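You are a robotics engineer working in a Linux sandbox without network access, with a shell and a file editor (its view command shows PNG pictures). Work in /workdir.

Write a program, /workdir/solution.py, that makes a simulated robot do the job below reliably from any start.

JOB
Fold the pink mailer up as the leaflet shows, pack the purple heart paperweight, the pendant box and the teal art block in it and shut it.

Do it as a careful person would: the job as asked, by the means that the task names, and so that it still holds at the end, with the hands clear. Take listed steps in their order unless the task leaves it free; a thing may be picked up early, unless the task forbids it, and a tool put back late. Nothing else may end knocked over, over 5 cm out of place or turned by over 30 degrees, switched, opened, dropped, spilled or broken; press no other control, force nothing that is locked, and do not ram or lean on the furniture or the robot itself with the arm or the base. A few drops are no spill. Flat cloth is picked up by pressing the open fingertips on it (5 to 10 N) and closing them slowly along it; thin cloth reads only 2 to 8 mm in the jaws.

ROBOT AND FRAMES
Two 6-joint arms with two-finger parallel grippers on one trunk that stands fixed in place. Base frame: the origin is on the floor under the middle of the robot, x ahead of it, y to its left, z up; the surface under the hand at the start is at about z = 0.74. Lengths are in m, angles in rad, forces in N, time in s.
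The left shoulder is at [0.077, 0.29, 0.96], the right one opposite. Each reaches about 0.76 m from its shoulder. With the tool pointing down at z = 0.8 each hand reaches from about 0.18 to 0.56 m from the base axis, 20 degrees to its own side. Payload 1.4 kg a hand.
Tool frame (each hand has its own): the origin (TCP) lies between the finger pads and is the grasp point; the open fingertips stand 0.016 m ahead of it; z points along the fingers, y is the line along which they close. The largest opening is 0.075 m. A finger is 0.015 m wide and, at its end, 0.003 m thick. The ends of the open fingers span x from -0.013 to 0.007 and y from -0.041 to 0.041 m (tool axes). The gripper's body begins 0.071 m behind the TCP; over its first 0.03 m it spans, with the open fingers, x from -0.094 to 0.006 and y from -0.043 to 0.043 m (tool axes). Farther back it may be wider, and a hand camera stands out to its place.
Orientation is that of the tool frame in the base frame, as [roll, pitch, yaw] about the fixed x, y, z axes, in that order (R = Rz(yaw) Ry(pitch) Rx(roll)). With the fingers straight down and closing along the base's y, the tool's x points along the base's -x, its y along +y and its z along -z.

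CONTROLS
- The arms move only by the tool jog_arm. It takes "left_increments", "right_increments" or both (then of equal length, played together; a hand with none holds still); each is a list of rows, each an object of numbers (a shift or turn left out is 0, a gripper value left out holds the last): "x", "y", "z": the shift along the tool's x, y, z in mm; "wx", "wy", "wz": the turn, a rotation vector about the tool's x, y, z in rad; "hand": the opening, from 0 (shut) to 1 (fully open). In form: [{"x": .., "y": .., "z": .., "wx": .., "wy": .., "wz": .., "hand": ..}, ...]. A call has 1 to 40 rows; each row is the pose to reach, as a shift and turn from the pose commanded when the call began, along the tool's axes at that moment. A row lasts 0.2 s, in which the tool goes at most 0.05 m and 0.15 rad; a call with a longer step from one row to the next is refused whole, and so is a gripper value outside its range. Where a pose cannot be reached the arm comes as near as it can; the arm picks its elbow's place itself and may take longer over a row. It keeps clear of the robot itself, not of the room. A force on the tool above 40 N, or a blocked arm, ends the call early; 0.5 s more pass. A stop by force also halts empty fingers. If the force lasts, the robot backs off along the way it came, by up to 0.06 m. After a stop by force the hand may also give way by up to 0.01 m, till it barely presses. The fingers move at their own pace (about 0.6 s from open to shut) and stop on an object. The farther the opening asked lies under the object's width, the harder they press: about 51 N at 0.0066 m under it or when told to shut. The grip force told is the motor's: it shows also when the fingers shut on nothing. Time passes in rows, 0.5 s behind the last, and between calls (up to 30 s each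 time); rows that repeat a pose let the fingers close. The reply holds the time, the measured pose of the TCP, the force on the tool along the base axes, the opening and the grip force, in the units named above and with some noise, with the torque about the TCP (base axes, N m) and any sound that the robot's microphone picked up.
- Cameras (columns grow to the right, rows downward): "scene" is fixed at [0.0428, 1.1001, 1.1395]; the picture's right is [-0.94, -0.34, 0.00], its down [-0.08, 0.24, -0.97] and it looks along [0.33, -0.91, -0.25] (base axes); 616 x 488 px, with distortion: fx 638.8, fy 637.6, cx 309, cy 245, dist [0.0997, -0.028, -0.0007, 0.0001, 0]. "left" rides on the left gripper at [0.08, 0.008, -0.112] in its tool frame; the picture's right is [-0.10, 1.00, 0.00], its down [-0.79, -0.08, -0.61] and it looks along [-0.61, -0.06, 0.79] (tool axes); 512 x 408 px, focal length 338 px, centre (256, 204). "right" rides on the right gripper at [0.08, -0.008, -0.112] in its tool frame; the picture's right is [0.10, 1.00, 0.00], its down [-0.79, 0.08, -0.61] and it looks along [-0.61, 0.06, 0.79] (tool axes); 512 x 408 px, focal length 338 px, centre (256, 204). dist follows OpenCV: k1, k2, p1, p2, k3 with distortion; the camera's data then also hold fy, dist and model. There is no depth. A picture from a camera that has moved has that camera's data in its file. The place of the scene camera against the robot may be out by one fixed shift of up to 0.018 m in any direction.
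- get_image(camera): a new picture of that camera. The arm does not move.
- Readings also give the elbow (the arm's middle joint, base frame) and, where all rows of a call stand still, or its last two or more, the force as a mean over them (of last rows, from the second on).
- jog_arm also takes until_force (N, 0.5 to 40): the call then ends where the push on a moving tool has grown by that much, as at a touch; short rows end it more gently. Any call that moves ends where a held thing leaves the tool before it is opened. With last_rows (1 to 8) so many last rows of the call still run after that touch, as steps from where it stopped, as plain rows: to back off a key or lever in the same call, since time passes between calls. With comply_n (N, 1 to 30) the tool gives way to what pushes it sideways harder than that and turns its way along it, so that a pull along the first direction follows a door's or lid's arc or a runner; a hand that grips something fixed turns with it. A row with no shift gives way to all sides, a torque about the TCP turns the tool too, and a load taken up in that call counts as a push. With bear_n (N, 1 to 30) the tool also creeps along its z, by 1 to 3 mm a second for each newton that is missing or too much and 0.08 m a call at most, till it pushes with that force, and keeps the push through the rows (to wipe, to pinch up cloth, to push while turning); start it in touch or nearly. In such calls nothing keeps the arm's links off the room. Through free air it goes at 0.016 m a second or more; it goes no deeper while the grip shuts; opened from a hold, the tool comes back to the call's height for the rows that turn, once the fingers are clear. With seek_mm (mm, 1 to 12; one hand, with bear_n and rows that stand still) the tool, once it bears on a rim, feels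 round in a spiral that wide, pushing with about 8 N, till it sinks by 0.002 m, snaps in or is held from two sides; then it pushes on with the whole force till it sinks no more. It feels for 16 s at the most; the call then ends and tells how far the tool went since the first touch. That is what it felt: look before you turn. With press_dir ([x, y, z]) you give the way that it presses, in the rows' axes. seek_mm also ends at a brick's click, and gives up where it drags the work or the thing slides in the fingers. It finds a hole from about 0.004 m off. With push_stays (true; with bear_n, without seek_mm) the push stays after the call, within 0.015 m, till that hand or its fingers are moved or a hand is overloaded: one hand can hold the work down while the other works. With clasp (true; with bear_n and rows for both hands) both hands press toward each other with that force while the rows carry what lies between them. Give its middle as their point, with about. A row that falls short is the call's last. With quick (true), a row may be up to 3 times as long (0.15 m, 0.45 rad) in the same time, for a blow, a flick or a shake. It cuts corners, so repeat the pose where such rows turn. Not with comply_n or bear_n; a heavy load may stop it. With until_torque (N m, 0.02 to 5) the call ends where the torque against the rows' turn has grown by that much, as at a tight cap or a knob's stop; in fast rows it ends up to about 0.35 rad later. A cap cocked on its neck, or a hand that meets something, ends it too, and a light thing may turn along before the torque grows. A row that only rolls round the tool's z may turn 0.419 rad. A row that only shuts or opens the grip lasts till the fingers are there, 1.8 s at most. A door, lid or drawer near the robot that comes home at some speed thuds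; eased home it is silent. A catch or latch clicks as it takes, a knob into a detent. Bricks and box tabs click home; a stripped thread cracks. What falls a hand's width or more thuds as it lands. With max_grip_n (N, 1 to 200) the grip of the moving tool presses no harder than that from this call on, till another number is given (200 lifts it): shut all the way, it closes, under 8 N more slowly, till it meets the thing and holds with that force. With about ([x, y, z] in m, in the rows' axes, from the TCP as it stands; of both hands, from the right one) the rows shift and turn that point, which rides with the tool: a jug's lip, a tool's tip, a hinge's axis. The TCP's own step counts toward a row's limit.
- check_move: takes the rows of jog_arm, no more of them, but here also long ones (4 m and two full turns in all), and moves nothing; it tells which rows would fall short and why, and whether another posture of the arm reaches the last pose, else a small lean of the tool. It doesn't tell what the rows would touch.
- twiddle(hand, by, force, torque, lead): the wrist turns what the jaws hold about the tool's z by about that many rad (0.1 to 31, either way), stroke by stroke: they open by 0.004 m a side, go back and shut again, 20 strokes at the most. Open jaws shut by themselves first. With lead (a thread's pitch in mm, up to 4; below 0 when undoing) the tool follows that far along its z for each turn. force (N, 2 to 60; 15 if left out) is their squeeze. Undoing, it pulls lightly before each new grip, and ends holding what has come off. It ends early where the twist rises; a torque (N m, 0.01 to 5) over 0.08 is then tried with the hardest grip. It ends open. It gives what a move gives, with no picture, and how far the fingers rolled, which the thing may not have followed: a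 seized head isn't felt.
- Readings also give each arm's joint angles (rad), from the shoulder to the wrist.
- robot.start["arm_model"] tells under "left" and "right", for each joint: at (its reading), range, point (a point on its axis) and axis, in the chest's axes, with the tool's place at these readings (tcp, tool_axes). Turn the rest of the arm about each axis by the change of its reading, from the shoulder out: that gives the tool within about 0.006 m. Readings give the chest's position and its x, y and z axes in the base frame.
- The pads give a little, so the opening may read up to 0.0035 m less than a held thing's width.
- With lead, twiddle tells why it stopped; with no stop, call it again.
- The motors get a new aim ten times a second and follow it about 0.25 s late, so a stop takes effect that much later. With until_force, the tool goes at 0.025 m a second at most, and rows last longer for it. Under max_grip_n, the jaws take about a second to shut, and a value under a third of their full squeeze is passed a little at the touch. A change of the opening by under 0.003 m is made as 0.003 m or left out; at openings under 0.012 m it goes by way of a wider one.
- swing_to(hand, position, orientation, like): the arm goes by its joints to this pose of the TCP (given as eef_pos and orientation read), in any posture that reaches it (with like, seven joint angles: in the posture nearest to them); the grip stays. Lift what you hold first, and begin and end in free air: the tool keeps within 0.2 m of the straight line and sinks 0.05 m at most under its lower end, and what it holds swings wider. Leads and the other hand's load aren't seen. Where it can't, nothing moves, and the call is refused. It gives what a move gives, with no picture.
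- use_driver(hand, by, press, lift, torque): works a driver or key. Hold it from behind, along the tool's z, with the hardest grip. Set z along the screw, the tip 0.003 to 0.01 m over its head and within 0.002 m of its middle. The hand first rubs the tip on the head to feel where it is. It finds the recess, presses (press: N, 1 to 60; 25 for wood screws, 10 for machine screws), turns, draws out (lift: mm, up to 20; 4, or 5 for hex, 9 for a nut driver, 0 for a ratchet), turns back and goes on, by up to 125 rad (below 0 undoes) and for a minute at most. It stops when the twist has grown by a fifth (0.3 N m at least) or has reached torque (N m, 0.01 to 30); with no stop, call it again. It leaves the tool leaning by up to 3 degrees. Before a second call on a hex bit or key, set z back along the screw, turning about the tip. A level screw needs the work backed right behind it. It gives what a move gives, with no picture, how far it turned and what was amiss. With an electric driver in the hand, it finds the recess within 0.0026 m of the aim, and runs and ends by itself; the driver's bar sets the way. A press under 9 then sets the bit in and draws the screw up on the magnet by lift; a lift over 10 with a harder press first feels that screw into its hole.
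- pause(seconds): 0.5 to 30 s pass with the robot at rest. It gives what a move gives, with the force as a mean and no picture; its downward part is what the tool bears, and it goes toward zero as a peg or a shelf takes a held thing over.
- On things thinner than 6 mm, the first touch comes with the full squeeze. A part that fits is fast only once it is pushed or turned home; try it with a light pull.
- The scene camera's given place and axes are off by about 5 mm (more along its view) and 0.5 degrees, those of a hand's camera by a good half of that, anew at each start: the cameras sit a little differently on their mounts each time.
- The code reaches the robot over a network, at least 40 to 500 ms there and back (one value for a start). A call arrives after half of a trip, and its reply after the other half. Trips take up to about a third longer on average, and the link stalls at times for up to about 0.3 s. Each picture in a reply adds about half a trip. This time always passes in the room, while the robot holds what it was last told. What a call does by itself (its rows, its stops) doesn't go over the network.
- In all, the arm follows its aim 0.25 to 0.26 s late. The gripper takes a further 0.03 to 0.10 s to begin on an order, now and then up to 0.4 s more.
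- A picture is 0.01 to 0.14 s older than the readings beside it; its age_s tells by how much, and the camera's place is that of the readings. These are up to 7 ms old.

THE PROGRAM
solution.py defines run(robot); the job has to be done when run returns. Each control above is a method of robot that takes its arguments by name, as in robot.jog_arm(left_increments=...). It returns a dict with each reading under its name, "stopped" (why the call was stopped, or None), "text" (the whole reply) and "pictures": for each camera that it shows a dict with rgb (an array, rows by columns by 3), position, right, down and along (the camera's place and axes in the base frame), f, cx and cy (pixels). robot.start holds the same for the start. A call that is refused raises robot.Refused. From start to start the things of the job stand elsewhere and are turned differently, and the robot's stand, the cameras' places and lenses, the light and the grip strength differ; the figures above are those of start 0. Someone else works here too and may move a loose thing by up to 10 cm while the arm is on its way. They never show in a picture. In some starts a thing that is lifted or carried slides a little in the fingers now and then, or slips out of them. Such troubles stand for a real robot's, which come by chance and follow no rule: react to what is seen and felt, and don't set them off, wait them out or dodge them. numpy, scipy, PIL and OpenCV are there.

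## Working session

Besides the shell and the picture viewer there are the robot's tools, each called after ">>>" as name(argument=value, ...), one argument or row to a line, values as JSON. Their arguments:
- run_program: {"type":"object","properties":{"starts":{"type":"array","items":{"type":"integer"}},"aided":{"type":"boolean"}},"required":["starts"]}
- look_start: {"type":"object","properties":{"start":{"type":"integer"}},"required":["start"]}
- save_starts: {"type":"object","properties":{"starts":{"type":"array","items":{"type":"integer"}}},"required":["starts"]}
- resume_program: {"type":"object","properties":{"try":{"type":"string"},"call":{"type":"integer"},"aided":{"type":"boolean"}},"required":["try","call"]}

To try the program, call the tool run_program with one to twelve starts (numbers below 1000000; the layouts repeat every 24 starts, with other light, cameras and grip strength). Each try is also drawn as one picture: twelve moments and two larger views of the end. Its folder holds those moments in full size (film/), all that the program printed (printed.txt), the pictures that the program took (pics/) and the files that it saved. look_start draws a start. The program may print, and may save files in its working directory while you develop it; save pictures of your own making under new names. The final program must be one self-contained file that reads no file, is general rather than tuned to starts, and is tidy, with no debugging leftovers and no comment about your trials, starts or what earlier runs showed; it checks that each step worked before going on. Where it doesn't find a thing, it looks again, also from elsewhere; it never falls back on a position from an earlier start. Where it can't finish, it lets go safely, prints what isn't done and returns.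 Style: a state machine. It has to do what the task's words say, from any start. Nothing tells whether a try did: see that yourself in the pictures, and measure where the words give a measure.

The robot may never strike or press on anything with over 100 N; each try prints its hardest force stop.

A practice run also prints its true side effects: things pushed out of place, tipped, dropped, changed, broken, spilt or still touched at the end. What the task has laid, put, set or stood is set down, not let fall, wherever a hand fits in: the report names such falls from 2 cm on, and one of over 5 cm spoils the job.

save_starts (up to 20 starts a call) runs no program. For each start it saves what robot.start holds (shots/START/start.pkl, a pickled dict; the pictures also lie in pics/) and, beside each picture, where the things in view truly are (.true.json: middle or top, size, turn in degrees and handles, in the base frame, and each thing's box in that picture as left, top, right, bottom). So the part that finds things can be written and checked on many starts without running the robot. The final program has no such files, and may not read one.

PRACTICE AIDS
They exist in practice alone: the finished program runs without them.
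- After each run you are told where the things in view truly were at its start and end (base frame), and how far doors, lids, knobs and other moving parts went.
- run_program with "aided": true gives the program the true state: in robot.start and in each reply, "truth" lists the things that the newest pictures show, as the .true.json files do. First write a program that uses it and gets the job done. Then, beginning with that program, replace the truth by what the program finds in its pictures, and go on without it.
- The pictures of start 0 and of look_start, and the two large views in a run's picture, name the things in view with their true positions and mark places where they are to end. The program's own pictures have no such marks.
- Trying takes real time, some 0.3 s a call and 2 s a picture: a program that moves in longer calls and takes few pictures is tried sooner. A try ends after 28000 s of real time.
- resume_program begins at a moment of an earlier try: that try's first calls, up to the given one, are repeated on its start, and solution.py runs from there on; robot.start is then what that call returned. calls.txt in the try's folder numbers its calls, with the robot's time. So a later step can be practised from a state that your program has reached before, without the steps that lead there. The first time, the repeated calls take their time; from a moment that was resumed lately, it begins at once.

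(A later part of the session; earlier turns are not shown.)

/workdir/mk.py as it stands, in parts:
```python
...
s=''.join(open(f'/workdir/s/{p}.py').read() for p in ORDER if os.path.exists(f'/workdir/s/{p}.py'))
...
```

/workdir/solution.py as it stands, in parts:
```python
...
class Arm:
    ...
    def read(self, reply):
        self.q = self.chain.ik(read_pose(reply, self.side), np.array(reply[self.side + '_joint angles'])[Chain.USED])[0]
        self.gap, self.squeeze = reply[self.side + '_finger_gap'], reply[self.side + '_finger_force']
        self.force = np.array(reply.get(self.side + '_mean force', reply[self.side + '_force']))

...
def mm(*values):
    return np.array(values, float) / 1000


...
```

```bash
cd /workdir && cat s/fold.py; sed -n '1,/^def track/p' s/track.py
```

```text
def tip_on(name, mailer, x, y, off, angles):
    """The point that lies `off` outside a panel at (x, y) of the flat blank (mm), in the mailer's frame."""
    return apply(mailer.panel(name, angles), mm(x, y, -off))


class Flap:
    """A flap of the blank that is lifted from the table by the side of the shut fingers at its edge."""

    def __init__(self, hand, crease, inward, length, closing, aside):
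        self.hand, self.crease, self.inward, self.length, self.closing, self.aside = hand, crease, inward, length, closing, aside
        self.on = TIP + [0, np.sign(closing @ inward) * .0015, 0]

    def along(self, angle):
        """From the flap's edge to its crease."""
        return self.inward * np.cos(angle * DEG) - UP * np.sin(angle * DEG)

    def edge(self, angle):
        return self.crease - self.length * self.along(angle)

    def pose(self, point, forward, aside):
        return hand_pose(point, forward * self.inward - UP + aside * self.aside, self.closing, self.on)

    def pry(self, preload, top=28):
        """Lift the flat flap a little way by friction, so that it keeps a bend; tell whether the finger kept its edge."""
        def at(angle, outside=0., height=0.):
            return self.pose(self.edge(angle) - outside * self.inward + height * UP, -np.tan((2 + .62 * angle) * DEG), .3)

        hand = self.hand
        hand.go(at(0, .005, .03), at(0, .005, .006), gap=0)
        hand.follow([at(0, .005, z) for z in (.003, 0, 0)], pushes=np.outer([0, 0, -6], UP))
        height = hand.where(self.on)[2]
        hand.follow([at(0, d, height) for d in (.005, .002, 0, 0, 0)], pushes=np.outer([0, .3, .6, 1, 1], preload * self.inward) - 5 * UP)
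        for angles in np.split(np.linspace(0, top, 9)[1:], [5]):
            hand.follow([at(a, 0, height) for a in angles], pushes=[preload * self.along(a) + 1.5 * UP for a in angles])
            kept = (hand.where(self.on) - self.edge(angles[-1])) @ self.inward < .013
            if not kept:
                break
            hand.rig.pause(4)
        hand.go(hand.goal, at(0, .012, .03))
        return kept

    def fold(self, first, top, preload, force):
        """Fold the flap from where it stands to well past upright, and hold it there till the crease has set."""
        overlap = min(.012, self.edge(first)[2] - .001)

        def at(angle, away=(0, 0, 0)):
            over = np.clip((angle - 80) / 25, 0, 1)
            face = self.edge(angle) + .011 * self.along(angle) + .003 * self.along(angle + 90)
            point = (self.edge(angle) - overlap * UP) * (1 - over) + face * over
            return self.pose(point + away, np.interp(angle, [10, 50, 130], [0, .2, .3]), np.interp(angle, [35, 110], [.3, .85]))

        def push(angle):
            return preload * np.clip((70 - angle) / 35, 0, 1) * self.along(angle) + np.interp(angle, [50, 95, 135, 140], [2.5, force, force, force + 2]) * self.along(angle - 90)

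        outside = -(.008 + first * .0002) * self.inward
        self.hand.go(at(first, outside + .04 * UP), at(first, outside), gap=0)
        self.hand.follow([at(first, outside / 2)] + [at(first)] * 3, pushes=np.outer([0, .4, .8, 1], preload * self.inward))
        angles = sweep(first, top, 6)[1:]
        self.hand.follow([at(a) for a in angles], pushes=[push(a) for a in angles])
        self.hand.rig.pause(10)
        self.hand.go(*[at(a) for a in sweep(top, 80, 10)], at(80, -.015 * self.inward + .03 * UP))


class Folder:
    """The moves that fold the mailer. One hand always holds it while the other works."""

    def __init__(self, rig, mailer):
        self.rig, self.mailer = rig, mailer
        self.left, self.right = (Hand(rig, side, mailer) for side in SIDES)

    def other(self, hand):
        return self.left if hand is self.right else self.right

    def hold_down(self, x, y, aside, back=0., force=19):
        T = hand_pose(mm(x, y, 3), lean([-1, -back, 0], 42), -Y)
        self.right.go(shift(.03 * UP) @ T, shift(.006 * UP) @ T, shift(.003 * UP) @ T, gap=0)
        self.right.bear(T, force, aside)

    def leave_floor(self):
        self.right.go(shift(mm(20, 0, 60)) @ self.right.goal, shift(mm(110, -35, 110)) @ self.right.goal)

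    def stand_up(self, name, flap, preload, top, force):
        first = self.mailer.angles[name]
        if first > 9 or any(flap.pry(preload) for _ in range(3)):
            flap.fold(max(first, 12), top, .7 * preload, force)
        self.leave_floor()

    def front_wall(self):
        self.hold_down(12, 26, -5 * Y, .4)
        self.stand_up('front', Flap(self.left, mm(-48, -51.5, 0), Y, .0585, Y, X), 9, 145, 5.5)

    def handle(self):
        """Stand the left back ear up, as a handle for the back wall."""
        self.hold_down(60, 75, -3 * X)
        self.stand_up('back earL', Flap(self.left, mm(-85, 75, 0), X, .0463, -X, .6 * Y), 7, 158, 2.5)

    def on_handle(self, back):
        point = tip_on('back earL', self.mailer, -111, 85, -1.5, {'back': back, 'back earL': 90})
        return hand_pose(point, lean(Y, back + self.wrist_lead), -X)

    def turn_back_wall(self, angle, down=6):
        angles = sweep(self.mailer.angles['back'], angle, 5)
        self.left.follow([self.on_handle(a) for a in [*angles, angle]], pushes=-down * UP)
        self.mailer.angles['back'] = angle

    def hold_back_wall(self):
        """Take the back wall by its ear and turn it as far towards upright as the wrist goes; tell where it will spring back to."""
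        first = self.mailer.angles['back']
        self.wrist_lead = max(13 - 1.3 * first, 7 - first, -38)
        self.left.pinch(self.on_handle(first), approach=.035)
        self.turn_back_wall(min(89, 54 - self.wrist_lead))
        return .6 * self.mailer.angles['back'] - 7

    def drop_back_wall(self, angle):
        self.turn_back_wall(angle + 2, 0)
        self.left.let_go(back=.035)
        self.mailer.angles['back'] = angle

    def ratchet(self, angle):
        """Work the back wall up in strokes: each starts from where the last one sprang back to."""
        while self.mailer.angles['back'] < angle:
            sprung = self.hold_back_wall()
            self.rig.pause(7)
            self.drop_back_wall(sprung)

    def raise_back_wall(self):
        self.hold_down(30, 0, (0, 0, 0), force=10)
        self.ratchet(38)
        self.left.free()
        self.leave_floor()

    def set_level(self):
        """Press a mailer that has tipped over backwards down again, by its left flap."""
        def at(tipped):
            return hand_pose(apply(hinge(HALF_Y * Y, -X, tipped * DEG), mm(-130, -25, 3)), lean(X, 15), Y)

        first = self.mailer.tipped + 8
        self.left.go(shift(.06 * UP) @ at(first), at(first), gap=0)
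        self.left.follow([at(a) for a in sweep(first, 0, 2.5)] + [at(0)] * 5)
        self.left.go(shift(.05 * UP) @ at(0), speed=.04)
        self.mailer.tipped = 0.

    def on_front_wall(self, hand, angle):
        pointing = [-hand.sign * np.sin(40 * DEG), np.cos(40 * DEG), 0]
        return self.mailer.panel('front', {'front': angle}) @ hand_pose(mm(hand.sign * 45, -90, 1.5), pointing, -hand.sign * UP)

    def hold_front_wall(self, hand, down=7):
        hand.pinch(self.on_front_wall(hand, self.mailer.angles['front']))
        hand.follow([self.on_front_wall(hand, 90)] * 2, pushes=-down * UP)
        self.mailer.angles['front'] = 90

    def carry_home(self):
        """Take the mailer by its front wall and slide it back to the work place."""
        def awkwardness(hand):
            short = hand.arm.solve(self.mailer.frame @ drawn_back(self.on_front_wall(hand, 90), .06), hand.arm.chain.at)[1]
            return short + .01 * hand.sign * self.mailer.place[1]

        hand = min(self.left, self.right, key=awkwardness)
        self.hold_front_wall(hand, 0)
        hand.go(inv(self.mailer.frame) @ on_table(*WORK_PLACE) @ hand.goal, speed=.05)
        hand.free()
        self.mailer.place = WORK_PLACE.copy()

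    def ear(self, hand, wall, top=172):
        """Fold an ear in with the shut fingers, from outside. The back wall, which nothing holds, sways with the push."""
        name, h = f'{wall} ear{hand.tag}', hand.sign
        heading = [-h, .2, 0]

        def at(angle, away=(0, 0, 0)):
            back = np.interp(angle, [-20, 70, 150, 172], [self.mailer.angles['back'], 75, 60, 38])
            point = tip_on(name, self.mailer, h * 116, 86.5 if wall == 'back' else -86.5, 5.5, {name: angle, 'back': back})
            return hand_pose(point + mm(*away), lean(heading, 38), np.cross(UP, heading))

        self.hold_front_wall(self.other(hand))
        first, wide = min(self.mailer.angles[name] - 28, 55), -14 * (wall == 'front')
        hand.go(at(first, (h * 50, wide - 15, 60)), at(first, (h * 35, wide, 0)), gap=0)
        hand.follow(hand.line(at(first, (0, wide, 0)), at(first)) + [at(a) for a in sweep(first, top, 10)] + [at(top)])
        self.rig.pause(10)
        hand.go(at(120), at(95), at(95, (h * 30, 0, 50)))
        hand.rest()
        self.other(hand).free()

    @contextmanager
    def borne_on(self, hand, x=76, y=-15, gap=.04, tilt=55):
        """Bear on the top of a side wall meanwhile. Fingertips that slip off it or too far in are set down anew."""
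        point = mm(hand.sign * x, y, min(64, 9 + .7 * x))
        for _ in range(3):
            T = hand_pose(point, lean(-hand.sign * X, tilt), -hand.sign * Y)
            clear = shift(mm(hand.sign * 50, -20, 70)) @ T
            hand.go(clear, shift(.02 * UP) @ T, gap=gap)
            hand.follow([shift(.008 * UP) @ T, T, T, T], pushes=np.outer([0, 0, 0, -1.5], UP))
            hand.bear(T, 19)
            inward, _, height = hand.where() * [hand.sign, 0, 1]
            if height > .05 and inward > (.08 if x > 80 else .06):
                break
            hand.go(drawn_back(T, .02))
            point += -hand.sign * .003 * X if height < .05 else (height - point[2]) * UP + hand.sign * .001 * X
        else:
            raise Failure(f'the {hand.side} hand finds no hold on the side wall')
        yield
        try:
            hand.go(T, shift(mm(hand.sign * 5, 0, 20)) @ T, clear)
        except Slipped:  # card has settled between the other hand's fingers
            hand.go(clear)

    def astride(self, hand, z, x=85., y=-12, tilt=27):
        return hand_pose(mm(hand.sign * x, y, z), lean(Y, tilt), -X)

    def on_roll(self, hand, outer, curl, tilt, gap, off):
        """The finger that leads the side flap, `off` outside it near its edge."""
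        h, tag = hand.sign, hand.tag
        point = tip_on('inner' + tag, self.mailer, h * 196.5, -12, off, {'outer' + tag: outer, 'top' + tag: curl / 2, 'inner' + tag: curl / 2})
        turn = rot(Y * h * tilt * DEG)
        return hand_pose(point, turn @ lean(Y, 27), turn @ -X, TIP + [0, h * gap / 2, 0])

    def roll(self, hand):
        """Roll a side wall over the ears. The other hand, which holds the mailer, tips it so that a finger gets under the flap."""
        holder, h = self.other(hand), hand.sign
        held = holder.goal
        tipped = hinge(mm(-h * 88, 0, 0), Y, -h * 7 * DEG) @ held
        under = self.on_roll(hand, 15, 0, 45, 0, 14)
        hand.go(shift(mm(h * 25, 0, 60)) @ under, shift(mm(h * 25, 0, 0)) @ under, gap=0)
        holder.go(tipped, speed=.05)
        hand.go(under, speed=.08)
        holder.follow([blend(tipped, held, .5), held, held], pushes=np.outer([0, -3, -8], UP))
        hand.follow([self.on_roll(hand, a, 0, 45, 0, 2 + 14 * np.tan(max(0, 55 - a) * DEG)) for a in np.linspace(15, 90, 12)])
        curls = np.r_[10:171:10, 175, 175]
        gaps = np.interp(curls, [0, 20, 80, 110, 140, 160, 175], [0, 0, .07, .065, .045, .03, .018])
        with suppress(Slipped):  # the inner wall may snap in ahead of the finger
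            hand.follow([self.on_roll(hand, 90, c, np.interp(c, [0, 100, 130], [45, 8, 0]), g, 1) for c, g in zip(curls, gaps)], gaps)
        self.mailer.angles |= {name + hand.tag: 90 for name in ('outer', 'top', 'inner')}

    def reroll(self, hand):
        """Gather a side wall that has sprung half open between the open fingers."""
        h = hand.sign

        def at(x, z, tilt, gap):
            turn = rot(Y * h * tilt * DEG)
            return hand_pose(mm(h * x, -12, z), turn @ lean(Y, 27), turn @ -X, TIP - [0, h * gap / 2, 0])

        hand.go(at(165, 100, 32, FULL_GAP), at(155, 22, 32, FULL_GAP), gap=FULL_GAP)
        hand.go(at(90, 33, 32, FULL_GAP), speed=.06)
        steps = np.linspace(0, 3, 18)
        gaps = np.interp(steps, [0, 1, 2, 3], [FULL_GAP, .046, .038, .018])
        with suppress(Slipped):
            hand.follow([at(90, np.interp(s, [2, 3], [33, 22]), np.interp(s, [1, 2], [32, 0]), gap) for s, gap in zip(steps, gaps)], gaps)

    def squeeze(self, hand):
        """Squeeze the roll till its tab is over the slot, then hold it lightly."""
        for height in (28, 33, 37, 40):  # rising lifts a tab that scrapes on the floor
            hand.follow([self.astride(hand, height, 82)] * 4, 0., max_grip_n=200)
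            self.rig.pause(1.5)
            if hand.arm.gap < .012:
                break
        if not .007 < hand.arm.gap < .012:
            raise Failure('the side wall does not close up')
        for again in range(5):
            if again and not 11 <= hand.arm.squeeze <= 18:  # the fingers stick, too tight or too loose
                hand.grip(.0135, 6)
            hand.follow([self.astride(hand, 26, 84)] * 3, 0., max_grip_n=6)
            if hand.arm.squeeze < 11 and hand.arm.gap < .0105:
                return

    def seat(self, hand, clicks):
        """Stroke the inner wall of the roll down, and press its tab home if that has not yet clicked."""
        for _ in range(3):
            self.squeeze(hand)
            with suppress(Failure):
                hand.follow([self.astride(hand, z, 84) for z in (23, 20, 16, 12, 9, 9)], pushes=-4 * UP, until_force=22)
            if hand.where()[2] < .017 or self.rig.clicks > clicks:
                break
            hand.grip(.013, 6)
        hand.free()
        if self.rig.clicks == clicks:
            with self.borne_on(hand, gap=.02):
                self.rig.pause(1)

    def side_wall(self, hand, clicks):
        if hand is self.right:
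            self.ratchet(42)
            self.hold_back_wall()
        else:
            self.right.pinch(self.astride(self.right, 36, y=10, tilt=47))
        if self.mailer.is_rolled(hand.tag):
            hand.go(drawn_back(self.astride(hand, 26, 82), .07), self.astride(hand, 26, 82), gap=.04)
        elif self.mailer.curl(hand.tag) > 60:
            self.reroll(hand)
        else:
            self.roll(hand)
        self.seat(hand, clicks)
        hand.rest()
        self.other(hand).free()


SLABS = [np.vstack([np.c_[panel[3], np.full(len(panel[3]), z)] for z in (0, THICK)]) for panel in PANELS.values()]


class Sketch:
    """A view, made ready for comparing it with drawings of the mailer."""

    def __init__(self, view, shrink):
        def small(image):
            return cv2.resize(image.astype('f4'), None, fx=1 / shrink, fy=1 / shrink, interpolation=cv2.INTER_AREA)

        self.to_camera = inv(view.camera())
        self.f, self.centre = view.f / shrink, (view.centre + .5) / shrink - .5
        free = view.free()
        self.pink = small(view.pink & free)
        self.evidence = self.pink - small(view.foreign & free)
        self.shade = small(np.log(view.rgb[..., 0] + 5))
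        self.shade -= (self.shade * self.pink).sum() / (self.pink.sum() + 1)
        steps = [np.abs(np.diff(self.shade, axis=axis)) for axis in (0, 1)]
        free = small(free) > .9
        self.edges = [(np.minimum(step / .15, 1) - .35) * seen for step, seen in zip(steps, (free[1:] & free[:-1], free[:, 1:] & free[:, :-1]))]
        rows, columns = self.pink.shape
        self.rays = (np.arange(columns) - self.centre[0]) / self.f, (np.arange(rows)[:, None] - self.centre[1]) / self.f
        self.shrink = shrink

    def draw(self, poses):
        """Which panel shows in each pixel."""
        drawing, nearness = np.zeros(self.pink.shape, 'u1'), np.zeros(self.pink.shape, 'f4')
        for label, (T, slab) in enumerate(zip(self.to_camera @ poses, SLABS), 1):
            points = apply(T, slab)
            near = 1 / np.maximum(points[:, 2], .02)
            pixels = points[:, :2] * near[:, None] * self.f + self.centre
            low, high = np.maximum(pixels.min(0), 0).astype(int), np.minimum(pixels.max(0) + 2, drawing.shape[::-1]).astype(int)
            if (high <= low).any():
                continue
            box = np.s_[low[1]:high[1], low[0]:high[0]]
            aside = pixels - pixels.mean(0)
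            corners = ((pixels - low - .8 * aside / (np.hypot(*aside.T)[:, None] + .1)) * 16).astype('i4')
            normal, distance = T[:3, 2], T[:3, 2] @ points[[0, -1]].mean(0)
            patch = np.zeros(drawing[box].shape, 'u1')
            cv2.fillConvexPoly(patch, cv2.convexHull(corners), label, shift=4)
            plane = (normal[0] * self.rays[0][box[1]] + normal[1] * self.rays[1][box[0]] + normal[2]) / (distance + 1e-9)
            plane = np.clip(plane, near.min(), near.max())
            shown = (patch > 0) & (plane > nearness[box])
            drawing[box][shown], nearness[box][shown] = patch[shown], plane[shown]
        return drawing

    def match(self, poses, labels):
        """How well a drawing covers the pink, explains its shades and follows its edges (in full-size pixels)."""
        drawing = self.draw(poses)
        inside = np.flatnonzero(drawing)
        faces, pink = drawing.ravel()[inside], self.pink.ravel()[inside]
        counts, sums = np.bincount(faces, pink), np.bincount(faces, pink * self.shade.ravel()[inside])
        area = self.evidence.ravel()[inside].sum() + 2 * (sums ** 2 / (counts + 3)).sum()
        drawing = cv2.LUT(drawing, labels)
        edges = self.edges[0][drawing[1:] != drawing[:-1]].sum() + self.edges[1][drawing[:, 1:] != drawing[:, :-1]].sum()
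        return area * self.shrink ** 2 + 3 * edges * self.shrink


def match(sketches, mailer):
    poses, labels = mailer.poses(), np.arange(256, dtype='u1')
    for k, name in enumerate(CREASES, 2):
        if abs(mailer.angles[name]) < 20:
            labels[k] = labels[list(PANELS).index(PANELS[name][0]) + 1]
    return sum(sketch.match(poses, labels) for sketch in sketches)


def spread(*names, over=range(-16, 130, 8)):
    return {name: [{name: angle} for angle in over] for name in names}


SHAPES = {**spread('front', 'back', over=range(0, 110, 6)),
          **spread(*[name + tag for name in ('front ear', 'back ear', 'wing') for tag in 'LR']),
          'tipped': [{'back': angle, 'tipped': tipped} for angle in range(0, 60, 6) for tipped in (0, angle)],
          'lid': [{'lid': lid, 'tuck': tuck} for lid in range(-30, 91, 10) for tuck in range(-15, 106, 15)],
          **{'side' + tag: [{'outer' + tag: outer, 'top' + tag: .45 * curl, 'inner' + tag: .55 * curl}
                            for outer in range(0, 91, 10) for curl in range(0, 181, 20)] for tag in 'LR'}}
SLIDES = [{'x': 1}, {'y': 1}, {'yaw': .5}, {'x': .7, 'y': .7}, {'x': .7, 'y': -.7}, {'y': 1, 'yaw': .5}, {'y': 1, 'yaw': -.5}]
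SWAYS = [{'back': 1, 'tipped': 1}, {'back': 1, 'lid': -1.5}, {'lid': 1, 'tuck': -2.5}] + [
    {a + tag: 2, b + tag: -2} for a, b in (('outer', 'top'), ('top', 'inner')) for tag in 'LR']
JUMPS = [[{'x': x, 'y': y} for x in range(-96, 97, 32) for y in range(-96, 97, 32)], [{'yaw': yaw} for yaw in range(-48, 49, 12)]]


def moved(state, step, size=1.):
    return state | {name: state[name] + size * value for name, value in step.items()}


def climb(score, state, steps, sizes):
    """Better the state along each of the steps in turn, at sizes that grow smaller."""
    best = score(state)
    for size in sizes:
        for step in steps:
            start = best
            for way in (size, -size):
                while (value := score(moved(state, step, way))) > best:
                    best, state = value, moved(state, step, way)
                if best > start:
                    break
    return state


def track(views, mailer, parts, hoped):
```

```bash
cd /workdir && ls && wc -l s/*.py && cat mk.py && head -40 s/kin.py
```

```text
build.py
d
ds.py
geo.py
ld.py
lib.py
mk.py
mock.py
old
pics
py
runs
s
s_bak078
s_bak084
s_bak085
s_bak090
shots
show.py
solution.py
src
start0
tmp
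tools_log.py
tools_mont.py
tr.sh
  170 s/arm.py
   88 s/calib.py
  120 s/card.py
  294 s/fold.py
  151 s/hand.py
  153 s/items.py
  143 s/job.py
  113 s/kin.py
   88 s/lid.py
  376 s/pack.py
   36 s/rest.py
  127 s/track.py
  149 s/vision.py
 2008 total
#!/usr/bin/env python3
# mk.py exp [run mark]   |  mk.py final
import sys, glob, pickle, base64, os
ORDER=['kin','arm','card','hand','vision','calib','track','items','rest','fold','lid','pack','job']
s=''.join(open(f'/workdir/s/{p}.py').read() for p in ORDER if os.path.exists(f'/workdir/s/{p}.py'))
open('/workdir/lib.py','w').write(s)
if sys.argv[1]=='lib': sys.exit()
if sys.argv[1]!='final':
    s+=open('/workdir/d/dev0.py').read()
    if len(sys.argv)>2:
        r=sys.argv[2]; d=sorted(glob.glob(f'/workdir/runs/{int(r):03d}_*' if r.isdigit() else f'/workdir/runs/{r}*'))[0]; m=pickle.load(open(d+'/marks.pkl','rb'))[sys.argv[3]]
        s+=f"\nRESUME = {base64.b64encode(pickle.dumps(m))!r}\n"; print('resume',os.path.basename(d),m['n'])
    else: s+="\nRESUME = None\n"
    s+=open(f'/workdir/d/{sys.argv[1]}.py').read().replace('@STOP@',os.environ.get('STOP','')).replace('@FAULT@',os.environ.get('FAULT','')).replace('FILM = False','FILM = '+os.environ.get('FILM','False'))
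compile(s,'solution.py','exec'); open('/workdir/solution.py','w').write(s)
from collections import Counter, namedtuple
from contextlib import contextmanager, suppress
from functools import partial
from itertools import product

import numpy as np
import cv2
from scipy.spatial.transform import Rotation as Rot
from scipy.optimize import least_squares
from scipy.ndimage import map_coordinates

DEG = np.pi / 180
SIDES = ('left', 'right')


def unit(v):
    v = np.asarray(v, float)
    return v / np.linalg.norm(v)


def rot(vec):
    return cv2.Rodrigues(np.asarray(vec, float))[0]


def rotvec(R):
    return Rot.from_matrix(R).as_rotvec()


def pose(R=np.eye(3), p=(0, 0, 0)):
    T = np.eye(4)
    T[:3, :3] = R
    T[:3, 3] = p
    return T


def inv(T):
    return pose(T[:3, :3].T, -T[:3, :3].T @ T[:3, 3])


def apply(T, pts):
```

```bash
cd /workdir && grep -n "misfits" s/*.py d/*.py; for f in kin arm card hand vision calib track items rest fold lid pack job; do echo "== $f"; head -8 s/$f.py; done
```

```text
s/calib.py:85:        self.misfits = [np.linalg.norm(self.misfit(sighting, self.place, None)) for sighting in self.sightings]
s/calib.py:86:        if np.percentile(self.misfits, 80) > 10 or max(self.misfits[-2:]) > 20:
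d/j1.py:23:    finally: self.rig.robot.note('survey', len(self.sightings), np.round(getattr(self, 'misfits', []), 0), [np.round(self.rig[s].error / Arm.SPREAD, 1) for s in SIDES])
== kin
from collections import Counter, namedtuple
from contextlib import contextmanager, suppress
from functools import partial
from itertools import product

import numpy as np
import cv2
from scipy.spatial.transform import Rotation as Rot
== arm


TABLE = 0.74
DOWN = np.diag([-1., 1., -1.])
MOUNT = {'left': pose(rot([-.49651, -.54713, 1.60107]), [.0801, .0078, -.1115]),
         'right': pose(rot([-.53319, -.48349, 1.41522]), [.0801, -.0078, -.1108])}


== card


# The mailer's frame: origin under the middle of its floor, x along the long side, y towards the lid.
THICK = .003
HALF_X, HALF_Y, WALL = .0882, .0515, .058


def mirrored(points):
== hand


UP = np.array([0, 0, 1.])
X, Y = np.eye(3)[:2]
TIP = np.array([.003, 0, .016])
FULL_GAP = .075


== vision


FINGER = np.array([(5, 0, 16), (5, 3, 16), (6, 0, -60), (6, 24, -58), (-15, 0, 0), (-95, 0, -52), (-95, 20, -60)]) / 1000
PALM = np.array([(x, y, z) for x in (-94, 8) for y in (-75, 75) for z in (-60, -85)]) / 1000
CELL = .005
GRID = np.stack(np.meshgrid(np.arange(-.1, 1., CELL), np.arange(-.65, .65, CELL), [TABLE]), -1)[:, :, 0]


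== calib


Sighting = namedtuple('Sighting', 'view pose weights')
# Camera places about the work place (ahead, to the arm's own side, up) and where the picture's down points.
STATIONS = ((-.19, .04, .37, 0), (-.18, .0, .26, 0), (-.2, .16, .28, -.6), (-.05, .2, .27, -1.5), (-.1, .1, .36, -1.), (-.16, -.1, .3, .5),
            (-.06, -.12, .3, 1.3), (-.12, .05, .3, 1.), (.0, .1, .3, -1.7), (-.24, .05, .22, .0), (-.1, .0, .34, -.2))


== track


SLABS = [np.vstack([np.c_[panel[3], np.full(len(panel[3]), z)] for z in (0, THICK)]) for panel in PANELS.values()]


class Sketch:
    """A view, made ready for comparing it with drawings of the mailer."""

== items


def rectangle(half_x, half_y, y=0.):
    return mm(*[(a * half_x, y + b * half_y) for a in (1, -1) for b in (1, -1)])


def half_heart(order):
    """The square of the heart with one of its lobes."""
== rest


DRAG_POINTS = mm(*[(x * sign, y, 3) for x, y in ((0, -85), (105, -75), (60, -80), (120, 0), (105, 78), (50, 80), (98, 160), (0, 160)) for sign in (1, -1)])


def handiness(frame, pair):
    """How well the left and the right hand can bear on these two points of the blank."""
    left, right = apply(frame, pair)
== fold


def tip_on(name, mailer, x, y, off, angles):
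    """The point that lies `off` outside a panel at (x, y) of the flat blank (mm), in the mailer's frame."""
    return apply(mailer.panel(name, angles), mm(x, y, -off))


class Flap:
== lid


class Closer(Folder):
    """The moves that shut the folded mailer. One hand bears on a side wall meanwhile."""
    lid_is_home = False

    def wing(self, hand):
        """Turn a wing in with the wrist, then squeeze it against the lid so that its crease sets."""
== pack


CAMERA = mm(88, 0, -116)
# From where a hand looks over the table: ahead, to its own side, the bearing of its camera and its lean.
OUTLOOKS = ((.27, .22, 0, 0), (.42, .17, 0, 14), (.3, .33, 20, 4), (.27, .05, 0, 0))
OVER_WALLS = .083
Move = namedtuple('Move', 'hand grasp goal strain', defaults=(0,))

== job


# What a state does, how to tell that it is done, which parts of the mailer it may bend and to which angles it should bring them.
State = namedtuple('State', 'name act done parts hoped tries', defaults=(None, (), {}, 4))
EARS = ('back earL', 'back earR', 'front earL', 'front earR')


class Job:
```

```bash
cd /workdir && cat s/calib.py s/job.py; cat d/j1.py
```

```text
Sighting = namedtuple('Sighting', 'view pose weights')
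# Camera places about the work place (ahead, to the arm's own side, up) and where the picture's down points.
STATIONS = ((-.19, .04, .37, 0), (-.18, .0, .26, 0), (-.2, .16, .28, -.6), (-.05, .2, .27, -1.5), (-.1, .1, .36, -1.), (-.16, -.1, .3, .5),
            (-.06, -.12, .3, 1.3), (-.12, .05, .3, 1.), (.0, .1, .3, -1.7), (-.24, .05, .22, .0), (-.1, .0, .34, -.2))


def viewing_pose(side, place, target, heading):
    """Tool pose that puts the camera at place, looking at target, with the picture's down towards heading."""
    along = unit(np.asarray(target) - place)
    down = np.array([np.cos(heading), np.sin(heading), 0])
    down = unit(down - along * (down @ along))
    return pose(np.array([np.cross(down, along), down, along]).T, place) @ inv(MOUNT[side])


class Survey:
    """Finds the flat blank, and uses it as a target to calibrate both arms and their cameras."""

    def __init__(self, rig):
        self.rig, self.place, self.sightings, self.apexes = rig, None, [], []

    def misfit(self, sighting, place, error):
        E = inv(sighting.view.camera(error)) @ on_table(*place) @ inv(sighting.pose)
        return sighting.weights @ np.r_[cv2.Rodrigues(E[:3, :3])[0].ravel(), E[:3, 3]]

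    def adjust(self):
        """Fit both arms' errors and the blank's place to all sightings."""
        def residuals(x):
            errors, parts = dict(zip(SIDES, x[3:].reshape(2, -1) * Arm.SPREAD)), [x[3:]]
            for sighting in self.sightings:
                e = self.misfit(sighting, self.place + x[:3] * .01, errors[sighting.view.arm.side])
                parts.append(e / (1 + e @ e / 30) ** .25)
            for view, pixels in self.apexes:
                tips = apply(inv(view.arm.mount(errors[view.arm.side])), [apex(view.gap, 1), apex(view.gap, -1)])
                e = (view.pixels(tips) - pixels).ravel() / .4
                parts.append(e / (1 + e @ e / 100) ** .25)
            return np.concatenate(parts)

        x = least_squares(residuals, np.concatenate([np.zeros(3)] + [self.rig[side].error / Arm.SPREAD for side in SIDES]), max_nfev=10).x
        self.place = self.place + x[:3] * .01
        for side, error in zip(SIDES, x[3:].reshape(2, -1)):
            self.rig[side].error = error * Arm.SPREAD

    def sight(self, hand):
        """Take a picture and measure the blank in it."""
        view = hand.look()
        known = sum(sighting.view.arm is hand.arm for sighting in self.sightings)
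        seen = known and fit_blank(view, on_table(*self.place))
        if not seen:
            rough, score = find_blank(view)
            seen = score > .25 and fit_blank(view, on_table(*rough))
        if seen:
            self.sightings.append(Sighting(view, *seen))
            if self.place is None:
                self.place = place_of(view.camera() @ seen[0])
            if known in (0, 3):
                self.adjust()
        return view

    def tour(self, hand):
        views, middle = [], apply(on_table(*WORK_PLACE), [0, .02, 0])
        for ahead, aside, up, heading in STATIONS:
            target = middle + .05 * X if self.place is None else (middle + apply(on_table(*self.place), [0, .04, 0])) / 2 + .04 * X
            with suppress(Failure):
                hand.swing(viewing_pose(hand.side, middle + [ahead, -hand.sign * aside, up], target, -hand.sign * heading), .03)
                views.append(self.sight(hand))
        if sum(sighting.view.arm is hand.arm for sighting in self.sightings) < 5:
            raise Failure(f'the {hand.side} camera does not find the flat mailer')
        self.apexes.append((views[0], find_apexes(views)))
        hand.park()

    def run(self):
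        """The blank's place. Sightings that disagree mean that it was moved meanwhile."""
        hands = [Hand(self.rig, side, ROOM) for side in SIDES]
        for hand in hands:
            hand.arm.error = np.zeros(18)
            hand.park()
        for hand in hands:
            self.tour(hand)
        for hand in hands:
            hand.swing(rest_pose(hand.sign))
            self.sight(hand)
        self.adjust()
        self.misfits = [np.linalg.norm(self.misfit(sighting, self.place, None)) for sighting in self.sightings]
        if np.percentile(self.misfits, 80) > 10 or max(self.misfits[-2:]) > 20:
            raise Failure('the views of the mailer do not agree')
        return self.place


# What a state does, how to tell that it is done, which parts of the mailer it may bend and to which angles it should bring them.
State = namedtuple('State', 'name act done parts hoped tries', defaults=(None, (), {}, 4))
EARS = ('back earL', 'back earR', 'front earL', 'front earR')


class Job:
    """The state machine. After each state both cameras inspect the work, and what they show decides the next state."""

    def __init__(self, robot):
        self.rig, self.mailer, self.items = Rig(robot), Mailer(WORK_PLACE), make_items()
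        self.folder, self.packer = Closer(self.rig, self.mailer), Packer(self.rig, self.mailer, self.items)
        self.hands = self.folder.right, self.folder.left
        self.tries, self.clicks_before, self.calibrated, self.failed = Counter(), Counter(), False, False
        self.plan = self.make_plan()

    def make_plan(self):
        """The steps of the leaflet that are still to do, in their order."""
        folder, left, right = self.folder, self.folder.left, self.folder.right

        def past(crease, angle):
            return lambda: self.mailer.angles[crease] > angle

        def ear(hand, wall):
            name = f'{wall} ear{hand.tag}'
            return State(f'fold the {hand.side} {wall} ear in', lambda: folder.ear(hand, wall), past(name, 72), ('tipped', 'back', 'front') + EARS, {name: 90})

        def side_wall(hand, parts):
            return State(f'roll the {hand.side} side wall over', lambda: self.lock_side(hand), lambda: self.is_locked(hand), parts, rolled(hand.tag))

        def wing(hand):
            name = 'wing' + hand.tag
            return State(f'fold the {hand.side} wing in', lambda: folder.wing(hand), past(name, 83), ('lid', 'wingR', 'wingL'), {name: 99})

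        return [State('stand the front wall up', folder.front_wall, past('front', 74), ('front',), {'front': 86}),
                State('fold the left back ear in', folder.handle, past('back earL', 74), ('back earL', 'back', 'front'), {'back earL': 100}),
                State('stand the back wall up', folder.raise_back_wall, past('back', 32), ('tipped', 'back earL', 'front'), {'back': 42}),
                ear(right, 'back'), ear(right, 'front'), ear(left, 'front'),
                side_wall(right, ('tipped', 'back', 'sideR', 'front') + EARS), side_wall(left, ('sideL', 'front earL', 'back earL')),
                State('pack the three things', self.packer.pack_next, lambda: not self.packer.unsettled(), tries=30),
                wing(right), wing(left),
                State('fold the tuck flap', folder.crease_tuck, past('tuck', 45), ('lid', 'wingR', 'wingL'), {'tuck': 65}),
                State('tuck the lid in', folder.shut, past('lid', 66), ('lid', 'wingR', 'wingL'), {'lid': 88, 'tuck': 90}),
                State('press the lid home', folder.press_lid, self.is_shut, ('lid',), {'lid': 90, 'tuck': 90})]

    def calibrate(self):
        self.mailer.place = Survey(self.rig).run()
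        self.calibrated = True

    def lock_side(self, hand):
        if not self.mailer.is_rolled(hand.tag):
            self.clicks_before[hand.tag] = self.rig.clicks
        self.folder.side_wall(hand, self.clicks_before[hand.tag])

    def is_locked(self, hand):
        """A rolled wall is locked once its tab has been heard to click."""
        return self.mailer.is_rolled(hand.tag) and self.rig.clicks > self.clicks_before[hand.tag]

    def is_shut(self):
        return self.folder.lid_is_home and self.mailer.angles['lid'] > 82 and self.mailer.angles['tuck'] > 70

    def remedies(self):
        """The states that put right what would hinder the next step of the plan, the most urgent first."""
        mailer, packer = self.mailer, self.packer
        if not self.calibrated:
            yield State('find the mailer', self.calibrate, tries=3)
        if mailer.tipped > 10:
            yield State('set the mailer level', self.folder.set_level, None, ('tipped', 'back', 'front', 'sideR') + EARS, tries=5)
        if packer.lost() or packer.beyond is None:
            yield State('find the things to pack', packer.search, tries=24)
        for item in self.items:
            if item.on_edge:
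                yield State(f'lay the {item.name} flat', partial(packer.lay_flat, item), tries=6)
            name = f'move the {item.name} out of the way'
            if not mailer.is_box and (packer.in_the_way(item) or not self.tries[name] and not packer.packing_move(item)):
                yield State(name, partial(packer.set_aside, item), tries=12)
        name = 'slide the mailer to the work place'
        astray = np.array([np.linalg.norm(mailer.astray[:2]), abs(mailer.astray[2])])
        if mailer.angles['front'] < 30 and (astray > [.014, 5 * DEG]).any():
            yield State(name, partial(drag, self.rig, mailer), tries=12)
        astray *= 1 + min(self.tries[self.plan[0].name], 3) * self.failed  # a step that has failed gets a more exact place
        if mailer.angles['front'] > 60 and mailer.angles['lid'] < 12 and (astray > [.025, 9 * DEG]).any() and self.tries[name] < 12:
            yield State(name, self.folder.carry_home, None, self.plan[0].parts, tries=12)

    def next_state(self):
        """Whatever has to be put right first, else the next step of the plan; None when all is done."""
        while self.plan and self.plan[0].done():
            self.plan.pop(0)
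        return next(self.remedies(), self.plan[0]) if self.plan else None

    def withdraw(self):
        """Let go of whatever the hands hold, the one that holds the mailer last, and take them clear of the work."""
        for hand in sorted(self.hands, key=lambda hand: hand.side not in self.rig.at_work):
            with suppress(Failure):
                hand.free()
        for hand in self.hands:
            with suppress(Failure):
                hand.rise(max(.22 - hand.where()[2], 0))
            with suppress(Failure):
                hand.park()

    def inspect(self, state):
        """Look at the work from both sides, and note where the mailer, its flaps and the things are."""
        for hand in self.hands:
            try:
                hand.rest()
            except Failure:
                self.withdraw()
                for hand in self.hands:
                    hand.swing(inv(self.mailer.frame) @ rest_pose(hand.sign))
        views = [hand.look() for hand in self.hands]
        vars(self.mailer).update(vars(track(views, self.mailer, state.parts, state.hoped)))
        for item in self.items:
            if not item.packed and item.find(views, self.mailer, .62) and item.packed:
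                item.lose()  # it takes a look from above to tell how it lies in the mailer

    def step(self, state):
        self.tries[state.name] += 1
        self.failed = False
        try:
            state.act()
        except Failure as failure:
            self.failed = True
            print(f'Trying to {state.name}: {failure}')
            self.withdraw()
        if self.calibrated:
            self.inspect(state)

    def run(self):
        try:
            while state := self.next_state():
                if self.tries[state.name] >= state.tries:
                    raise Failure(f'could not {state.name}')
                self.step(state)
            print('The mailer is folded, packed and shut.')
        except Failure as failure:
            self.withdraw()
            print(f'Stopped: {failure}. Not done:', '; '.join(state.name for state in self.plan))


def run(robot):
    Job(robot).run()

import zlib, time, traceback
STOP = '@STOP@'
FILM = False
def snapshot(J):
    return dict(place=J.mailer.place, angles=J.mailer.angles, tipped=J.mailer.tipped, items=[(i.frame, i.packed) for i in J.items], table=zlib.compress((J.packer.table > 0).tobytes()),
                tries=dict(J.tries), clicks_before=J.clicks_before, calibrated=J.calibrated, left=len(J.plan), done=len(J.make_plan()) - len(J.plan))
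def load_job(J, st):
    J.mailer.place = np.array(st['place']); J.mailer.angles |= st['angles']; J.mailer.tipped = st.get('tipped', 0)
    if 'items' not in st:
        J.calibrated = True; J.rig.clicks = 2; return
    for i, (f, p) in zip(J.items, st['items']): i.frame, i.packed = f, p
    J.packer.table = np.frombuffer(zlib.decompress(st['table']), bool).reshape(J.packer.table.shape).astype('f4')
    if J.packer.table.any(): J.packer.map_table()
    J.tries = Counter(st['tries']); J.clicks_before = st.get("clicks_before", Counter()); J.calibrated = st['calibrated']; J.plan = J.plan[st.get('done', 15 - st['left']):]
class Done(Exception): pass
def short(n):
    for a, b in (('the ', ''), ('purple heart paperweight', 'heart'), (' art block', ''), (' box', ''), (' out of way', ''), (' to work place', ''), (' wall', ''), ('fold ', ''), ('stand ', ''), (' up', ''), (' in', ''), (' over', '')): n = n.replace(a, b)
    return n.replace(' ', '_')
_run = Survey.run
def _srun(self):
    try: return _run(self)
    finally: self.rig.robot.note('survey', len(self.sightings), np.round(getattr(self, 'misfits', []), 0), [np.round(self.rig[s].error / Arm.SPREAD, 1) for s in SIDES])
Survey.run = _srun
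_pick = Packer.pick
def _dpick(self, item, move):
    T0 = item.frame @ move.grasp.pose; T = _pick(self, item, move); LOGS[-1].note('HELD', item.name[:4], 'tilt', move.grasp.tilt, 'corr', np.round((T - T0)[:3, 3] * 1e3, 1)); return T
Packer.pick = _dpick
_sd = Packer.set_down
def _dsd(self, hand, T, gap, slide=0.):
    _sd(self, hand, T, gap, slide); L = LOGS[-1]
    if self.mailer.is_box and L.M:
        L.note('HELD placed', {k: np.round(apply(inv(on_table(L.M[0], L.M[1], L.M[2] * DEG)), np.array(L.shown[k][:3]) / 1e3) * 1e3).astype(int).tolist() + [L.shown[k][4]] for k in ('purp', 'pend', 'teal') if k in L.shown and abs(L.shown[k][1] / 1e3 - L.M[1]) < .09})
Packer.set_down = _dsd
FAULT = '@FAULT@'
if 'seat' in FAULT:
    _seat = Folder.seat; _once = set()
    def _fseat(self, hand, clicks):
        if hand.tag in _once: return _seat(self, hand, clicks)
        _once.add(hand.tag); self.squeeze(hand); hand.free()
    Folder.seat = _fseat
LOGS = []
def run(robot):
    if RESUME: rig, st = restore(robot); L = rig.robot
    else: L = Log(robot)
    LOGS.append(L); J = Job(L)
    if RESUME: J.rig.arms.update(rig.arms); J.rig.clicks = rig.clicks; J.folder.__init__(J.rig, J.mailer); J.packer.__init__(J.rig, J.mailer, J.items); J.plan = J.make_plan(); J.hands = J.folder.right, J.folder.left; load_job(J, st)
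    L.rig = J.rig; L.mailer = J.mailer; seq = []
    if FILM: L.film = lambda sides, w: ['scene'] if not w.endswith('.rest.go') else []
    def step(state):
        name = short(state.name); tag = name + str(J.tries[state.name] + 1)
        mark(J.rig, tag, **snapshot(J))
        if STOP and re.search(STOP, tag): raise Done
        seq.append(name); t0 = time.process_time(); Job.step(J, state); m = J.mailer
        L.note('BELIEF', np.round(m.place / [.001, .001, DEG]), ' '.join(f'{k}={v:.0f}' for k, v in m.angles.items() if abs(v) > 3 and abs(v - 90) > 3), f'tip={m.tipped:.0f}',
               [None if i.frame is None else np.round(place_of(i.frame) / [.001, .001, DEG]).astype(int).tolist() + ['P'] * i.packed for i in J.items], f'cpu {time.process_time() - t0:.0f}')
    J.step = step
    try: J.run()
    except Done: pass
    except Exception: print(traceback.format_exc()[-900:])
    finally:
        mark(J.rig, 'end', **snapshot(J)); L.lines.append('SEQ ' + ' '.join(seq)); L.save()
import re
```

```bash
cd /workdir && cp -r s s_bak093 && cat > tmp/t1.py <<'EOF'
from tmp.ed import *
sub('calib','self.misfits = [','misfits = [')
sub('calib','np.percentile(self.misfits, 80) > 10 or max(self.misfits[-2:])','np.percentile(misfits, 80) > 10 or max(misfits[-2:])')
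doc='''"""Folds the pink mailer as its leaflet shows, packs the three things in it and shuts it.

The robot first calibrates its arms and hand cameras on the flat blank. A state machine (Job, at the end of this file) then
works through the leaflet. After every state both hand cameras inspect the work; what they show decides whether the state
is done, has to be tried again, or something else has to be put right first.

Units are m, rad and N; crease angles are in degrees, and mm(...) takes millimetres. A pose is a 4 x 4 matrix.
"""
'''
p='/workdir/s/kin.py'; s=open(p).read(); open(p,'w').write(doc+s)
heads=dict(arm='The arms', card='The model of the mailer', hand='Moves of one hand', vision='Seeing the flat blank', calib='Calibration', track='Following the mailer as it is folded', items='Seeing the things to pack', rest='Sliding the flat blank', fold='Folding the walls', lid='Shutting the lid', pack='Moving and packing the things', job='The state machine')
for k,v in heads.items():
    p=f'/workdir/s/{k}.py'; s=open(p).read().lstrip('\n')
    line=f'# ---- {v} '.ljust(100,'-')
    print(k, repr(s[:50]))
    gap='\n\n' if s.startswith(('def ','class ')) else '\n'
    open(p,'w').write('\n\n'+line+'\n'+gap+s)
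EOF
./py tmp/t1.py; cat s/rest.py; ./py mk.py final; ./py -m pyflakes solution.py 2>&1 | head; wc solution.py
```

```text
arm 'TABLE = 0.74\nDOWN = np.diag([-1., 1., -1.])\nMOUNT '
card "# The mailer's frame: origin under the middle of i"
hand 'UP = np.array([0, 0, 1.])\nX, Y = np.eye(3)[:2]\nTIP'
vision 'FINGER = np.array([(5, 0, 16), (5, 3, 16), (6, 0, '
calib "Sighting = namedtuple('Sighting', 'view pose weigh"
track 'SLABS = [np.vstack([np.c_[panel[3], np.full(len(pa'
items 'def rectangle(half_x, half_y, y=0.):\n    return mm'
rest 'DRAG_POINTS = mm(*[(x * sign, y, 3) for x, y in (('
fold 'def tip_on(name, mailer, x, y, off, angles):\n    "'
lid 'class Closer(Folder):\n    """The moves that shut t'
pack 'CAMERA = mm(88, 0, -116)\n# From where a hand looks'
job '# What a state does, how to tell that it is done, '


# ---- Sliding the flat blank ----------------------------------------------------------------------

DRAG_POINTS = mm(*[(x * sign, y, 3) for x, y in ((0, -85), (105, -75), (60, -80), (120, 0), (105, 78), (50, 80), (98, 160), (0, 160)) for sign in (1, -1)])


def handiness(frame, pair):
    """How well the left and the right hand can bear on these two points of the blank."""
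    left, right = apply(frame, pair)
    beyond = sum(max(.33 - x, x - .5, 0) + max(sign * y - .04, 0) for (x, y, _), sign in ((left, -1), (right, 1)))
    return min(left[1] - right[1], .2) - 2 * beyond - .2 * np.linalg.norm(np.mean(pair, 0) - mm(0, 45, 3))


def drag(rig, mailer, press=9.):
    """Slide the flat blank towards the work place, with a fingertip of each hand on it."""
    place = mailer.place + mailer.astray / np.ceil(abs(mailer.astray[2]) / (50 * DEG) + 1e-9)
    first, last = mailer.frame, on_table(*place)
    points = max(product(DRAG_POINTS, repeat=2), key=lambda pair: min(handiness(blend(first, last, s), pair) for s in (0, .5, 1)))
    hands = [Hand(rig, side, ROOM) for side in SIDES]
    ways = [[hand_pose(apply(blend(first, last, s), point), lean([.6, hand.sign, 0], 12), Y) for s in np.linspace(0, 1, 14)] for hand, point in zip(hands, points)]
    pushes = [press * (.65 * unit(way[-1][:3, 3] - way[0][:3, 3] + 1e-6) - UP) for way in ways]

    def both(rows):
        rig.play({hand.side: rows(hand, way, push) for hand, way, push in zip(hands, ways, pushes)})

    for hand, way in zip(hands, ways):
        hand.swing(shift(.06 * UP) @ way[0])
    both(lambda hand, way, _: hand.rows(hand.line(shift(.006 * UP) @ way[0]), 0.))
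    both(lambda hand, way, _: hand.rows([shift(.003 * UP) @ way[0], way[0], way[0]], pushes=np.outer([0, -.5, -1], press * UP)))
    both(lambda hand, way, push: hand.rows(way, pushes=push))
    for _ in range(2):
        for hand, way, push in zip(hands, ways, pushes):
            aside = (push + 150 * (apply(way[-1], TIP) - hand.where()))[:2]
            push[:2] = aside * min(1, .8 * press / np.linalg.norm(aside))
        both(lambda hand, way, push: hand.rows([way[-1]] * 2, pushes=push))
    both(lambda hand, way, _: hand.rows([way[-1]] + hand.line(shift(.08 * UP) @ way[-1])))
    mailer.place = place
python3.13: No module named pyflakes
 2043 12067 99325 solution.py
```

```bash
cd /workdir && cat > tmp/unused.py <<'EOF'
import ast,re,collections
src=open('/workdir/solution.py').read(); t=ast.parse(src)
cnt=collections.Counter(re.findall(r'[A-Za-z_]\w*',src))
names=set()
for n in ast.walk(t):
    if isinstance(n,(ast.FunctionDef,ast.ClassDef)): names.add(n.name)
    if isinstance(n,ast.Name) and isinstance(n.ctx,ast.Store): names.add(n.id)
    if isinstance(n,ast.Attribute) and isinstance(n.ctx,ast.Store): names.add(n.attr)
    if isinstance(n,ast.alias): names.add(n.asname or n.name)
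    if isinstance(n,ast.arg): names.add(n.arg)
print([n for n in names if cnt[n]<2])
for f in ast.walk(t):
    if isinstance(f,ast.FunctionDef):
        st={n.id for n in ast.walk(f) if isinstance(n,ast.Name) and isinstance(n.ctx,ast.Store)}|{a.arg for a in f.args.args}
        ld={n.id for n in ast.walk(f) if isinstance(n,ast.Name) and isinstance(n.ctx,ast.Load)}
        if st-ld-{'_','self'}: print(f.name, st-ld)
top=[n.name for n in t.body if isinstance(n,(ast.FunctionDef,ast.ClassDef))]+[x.id for n in t.body if isinstance(n,ast.Assign) for tt in n.targets for x in ast.walk(tt) if isinstance(x,ast.Name)]
print([k for k,v in collections.Counter(top).items() if v>1])
print(max(map(len,src.split('\n'))))
EOF
./py tmp/unused.py; grep -n "open(\|truth\|pickle\|import " solution.py; ./py mk.py j1
```

```text
['project', 'WALL', '__getitem__']
[]
177
9:from collections import Counter, namedtuple
10:from contextlib import contextmanager, suppress
11:from functools import partial
12:from itertools import product
14:import numpy as np
15:import cv2
16:from scipy.spatial.transform import Rotation as Rot
17:from scipy.optimize import least_squares
18:from scipy.ndimage import map_coordinates
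```

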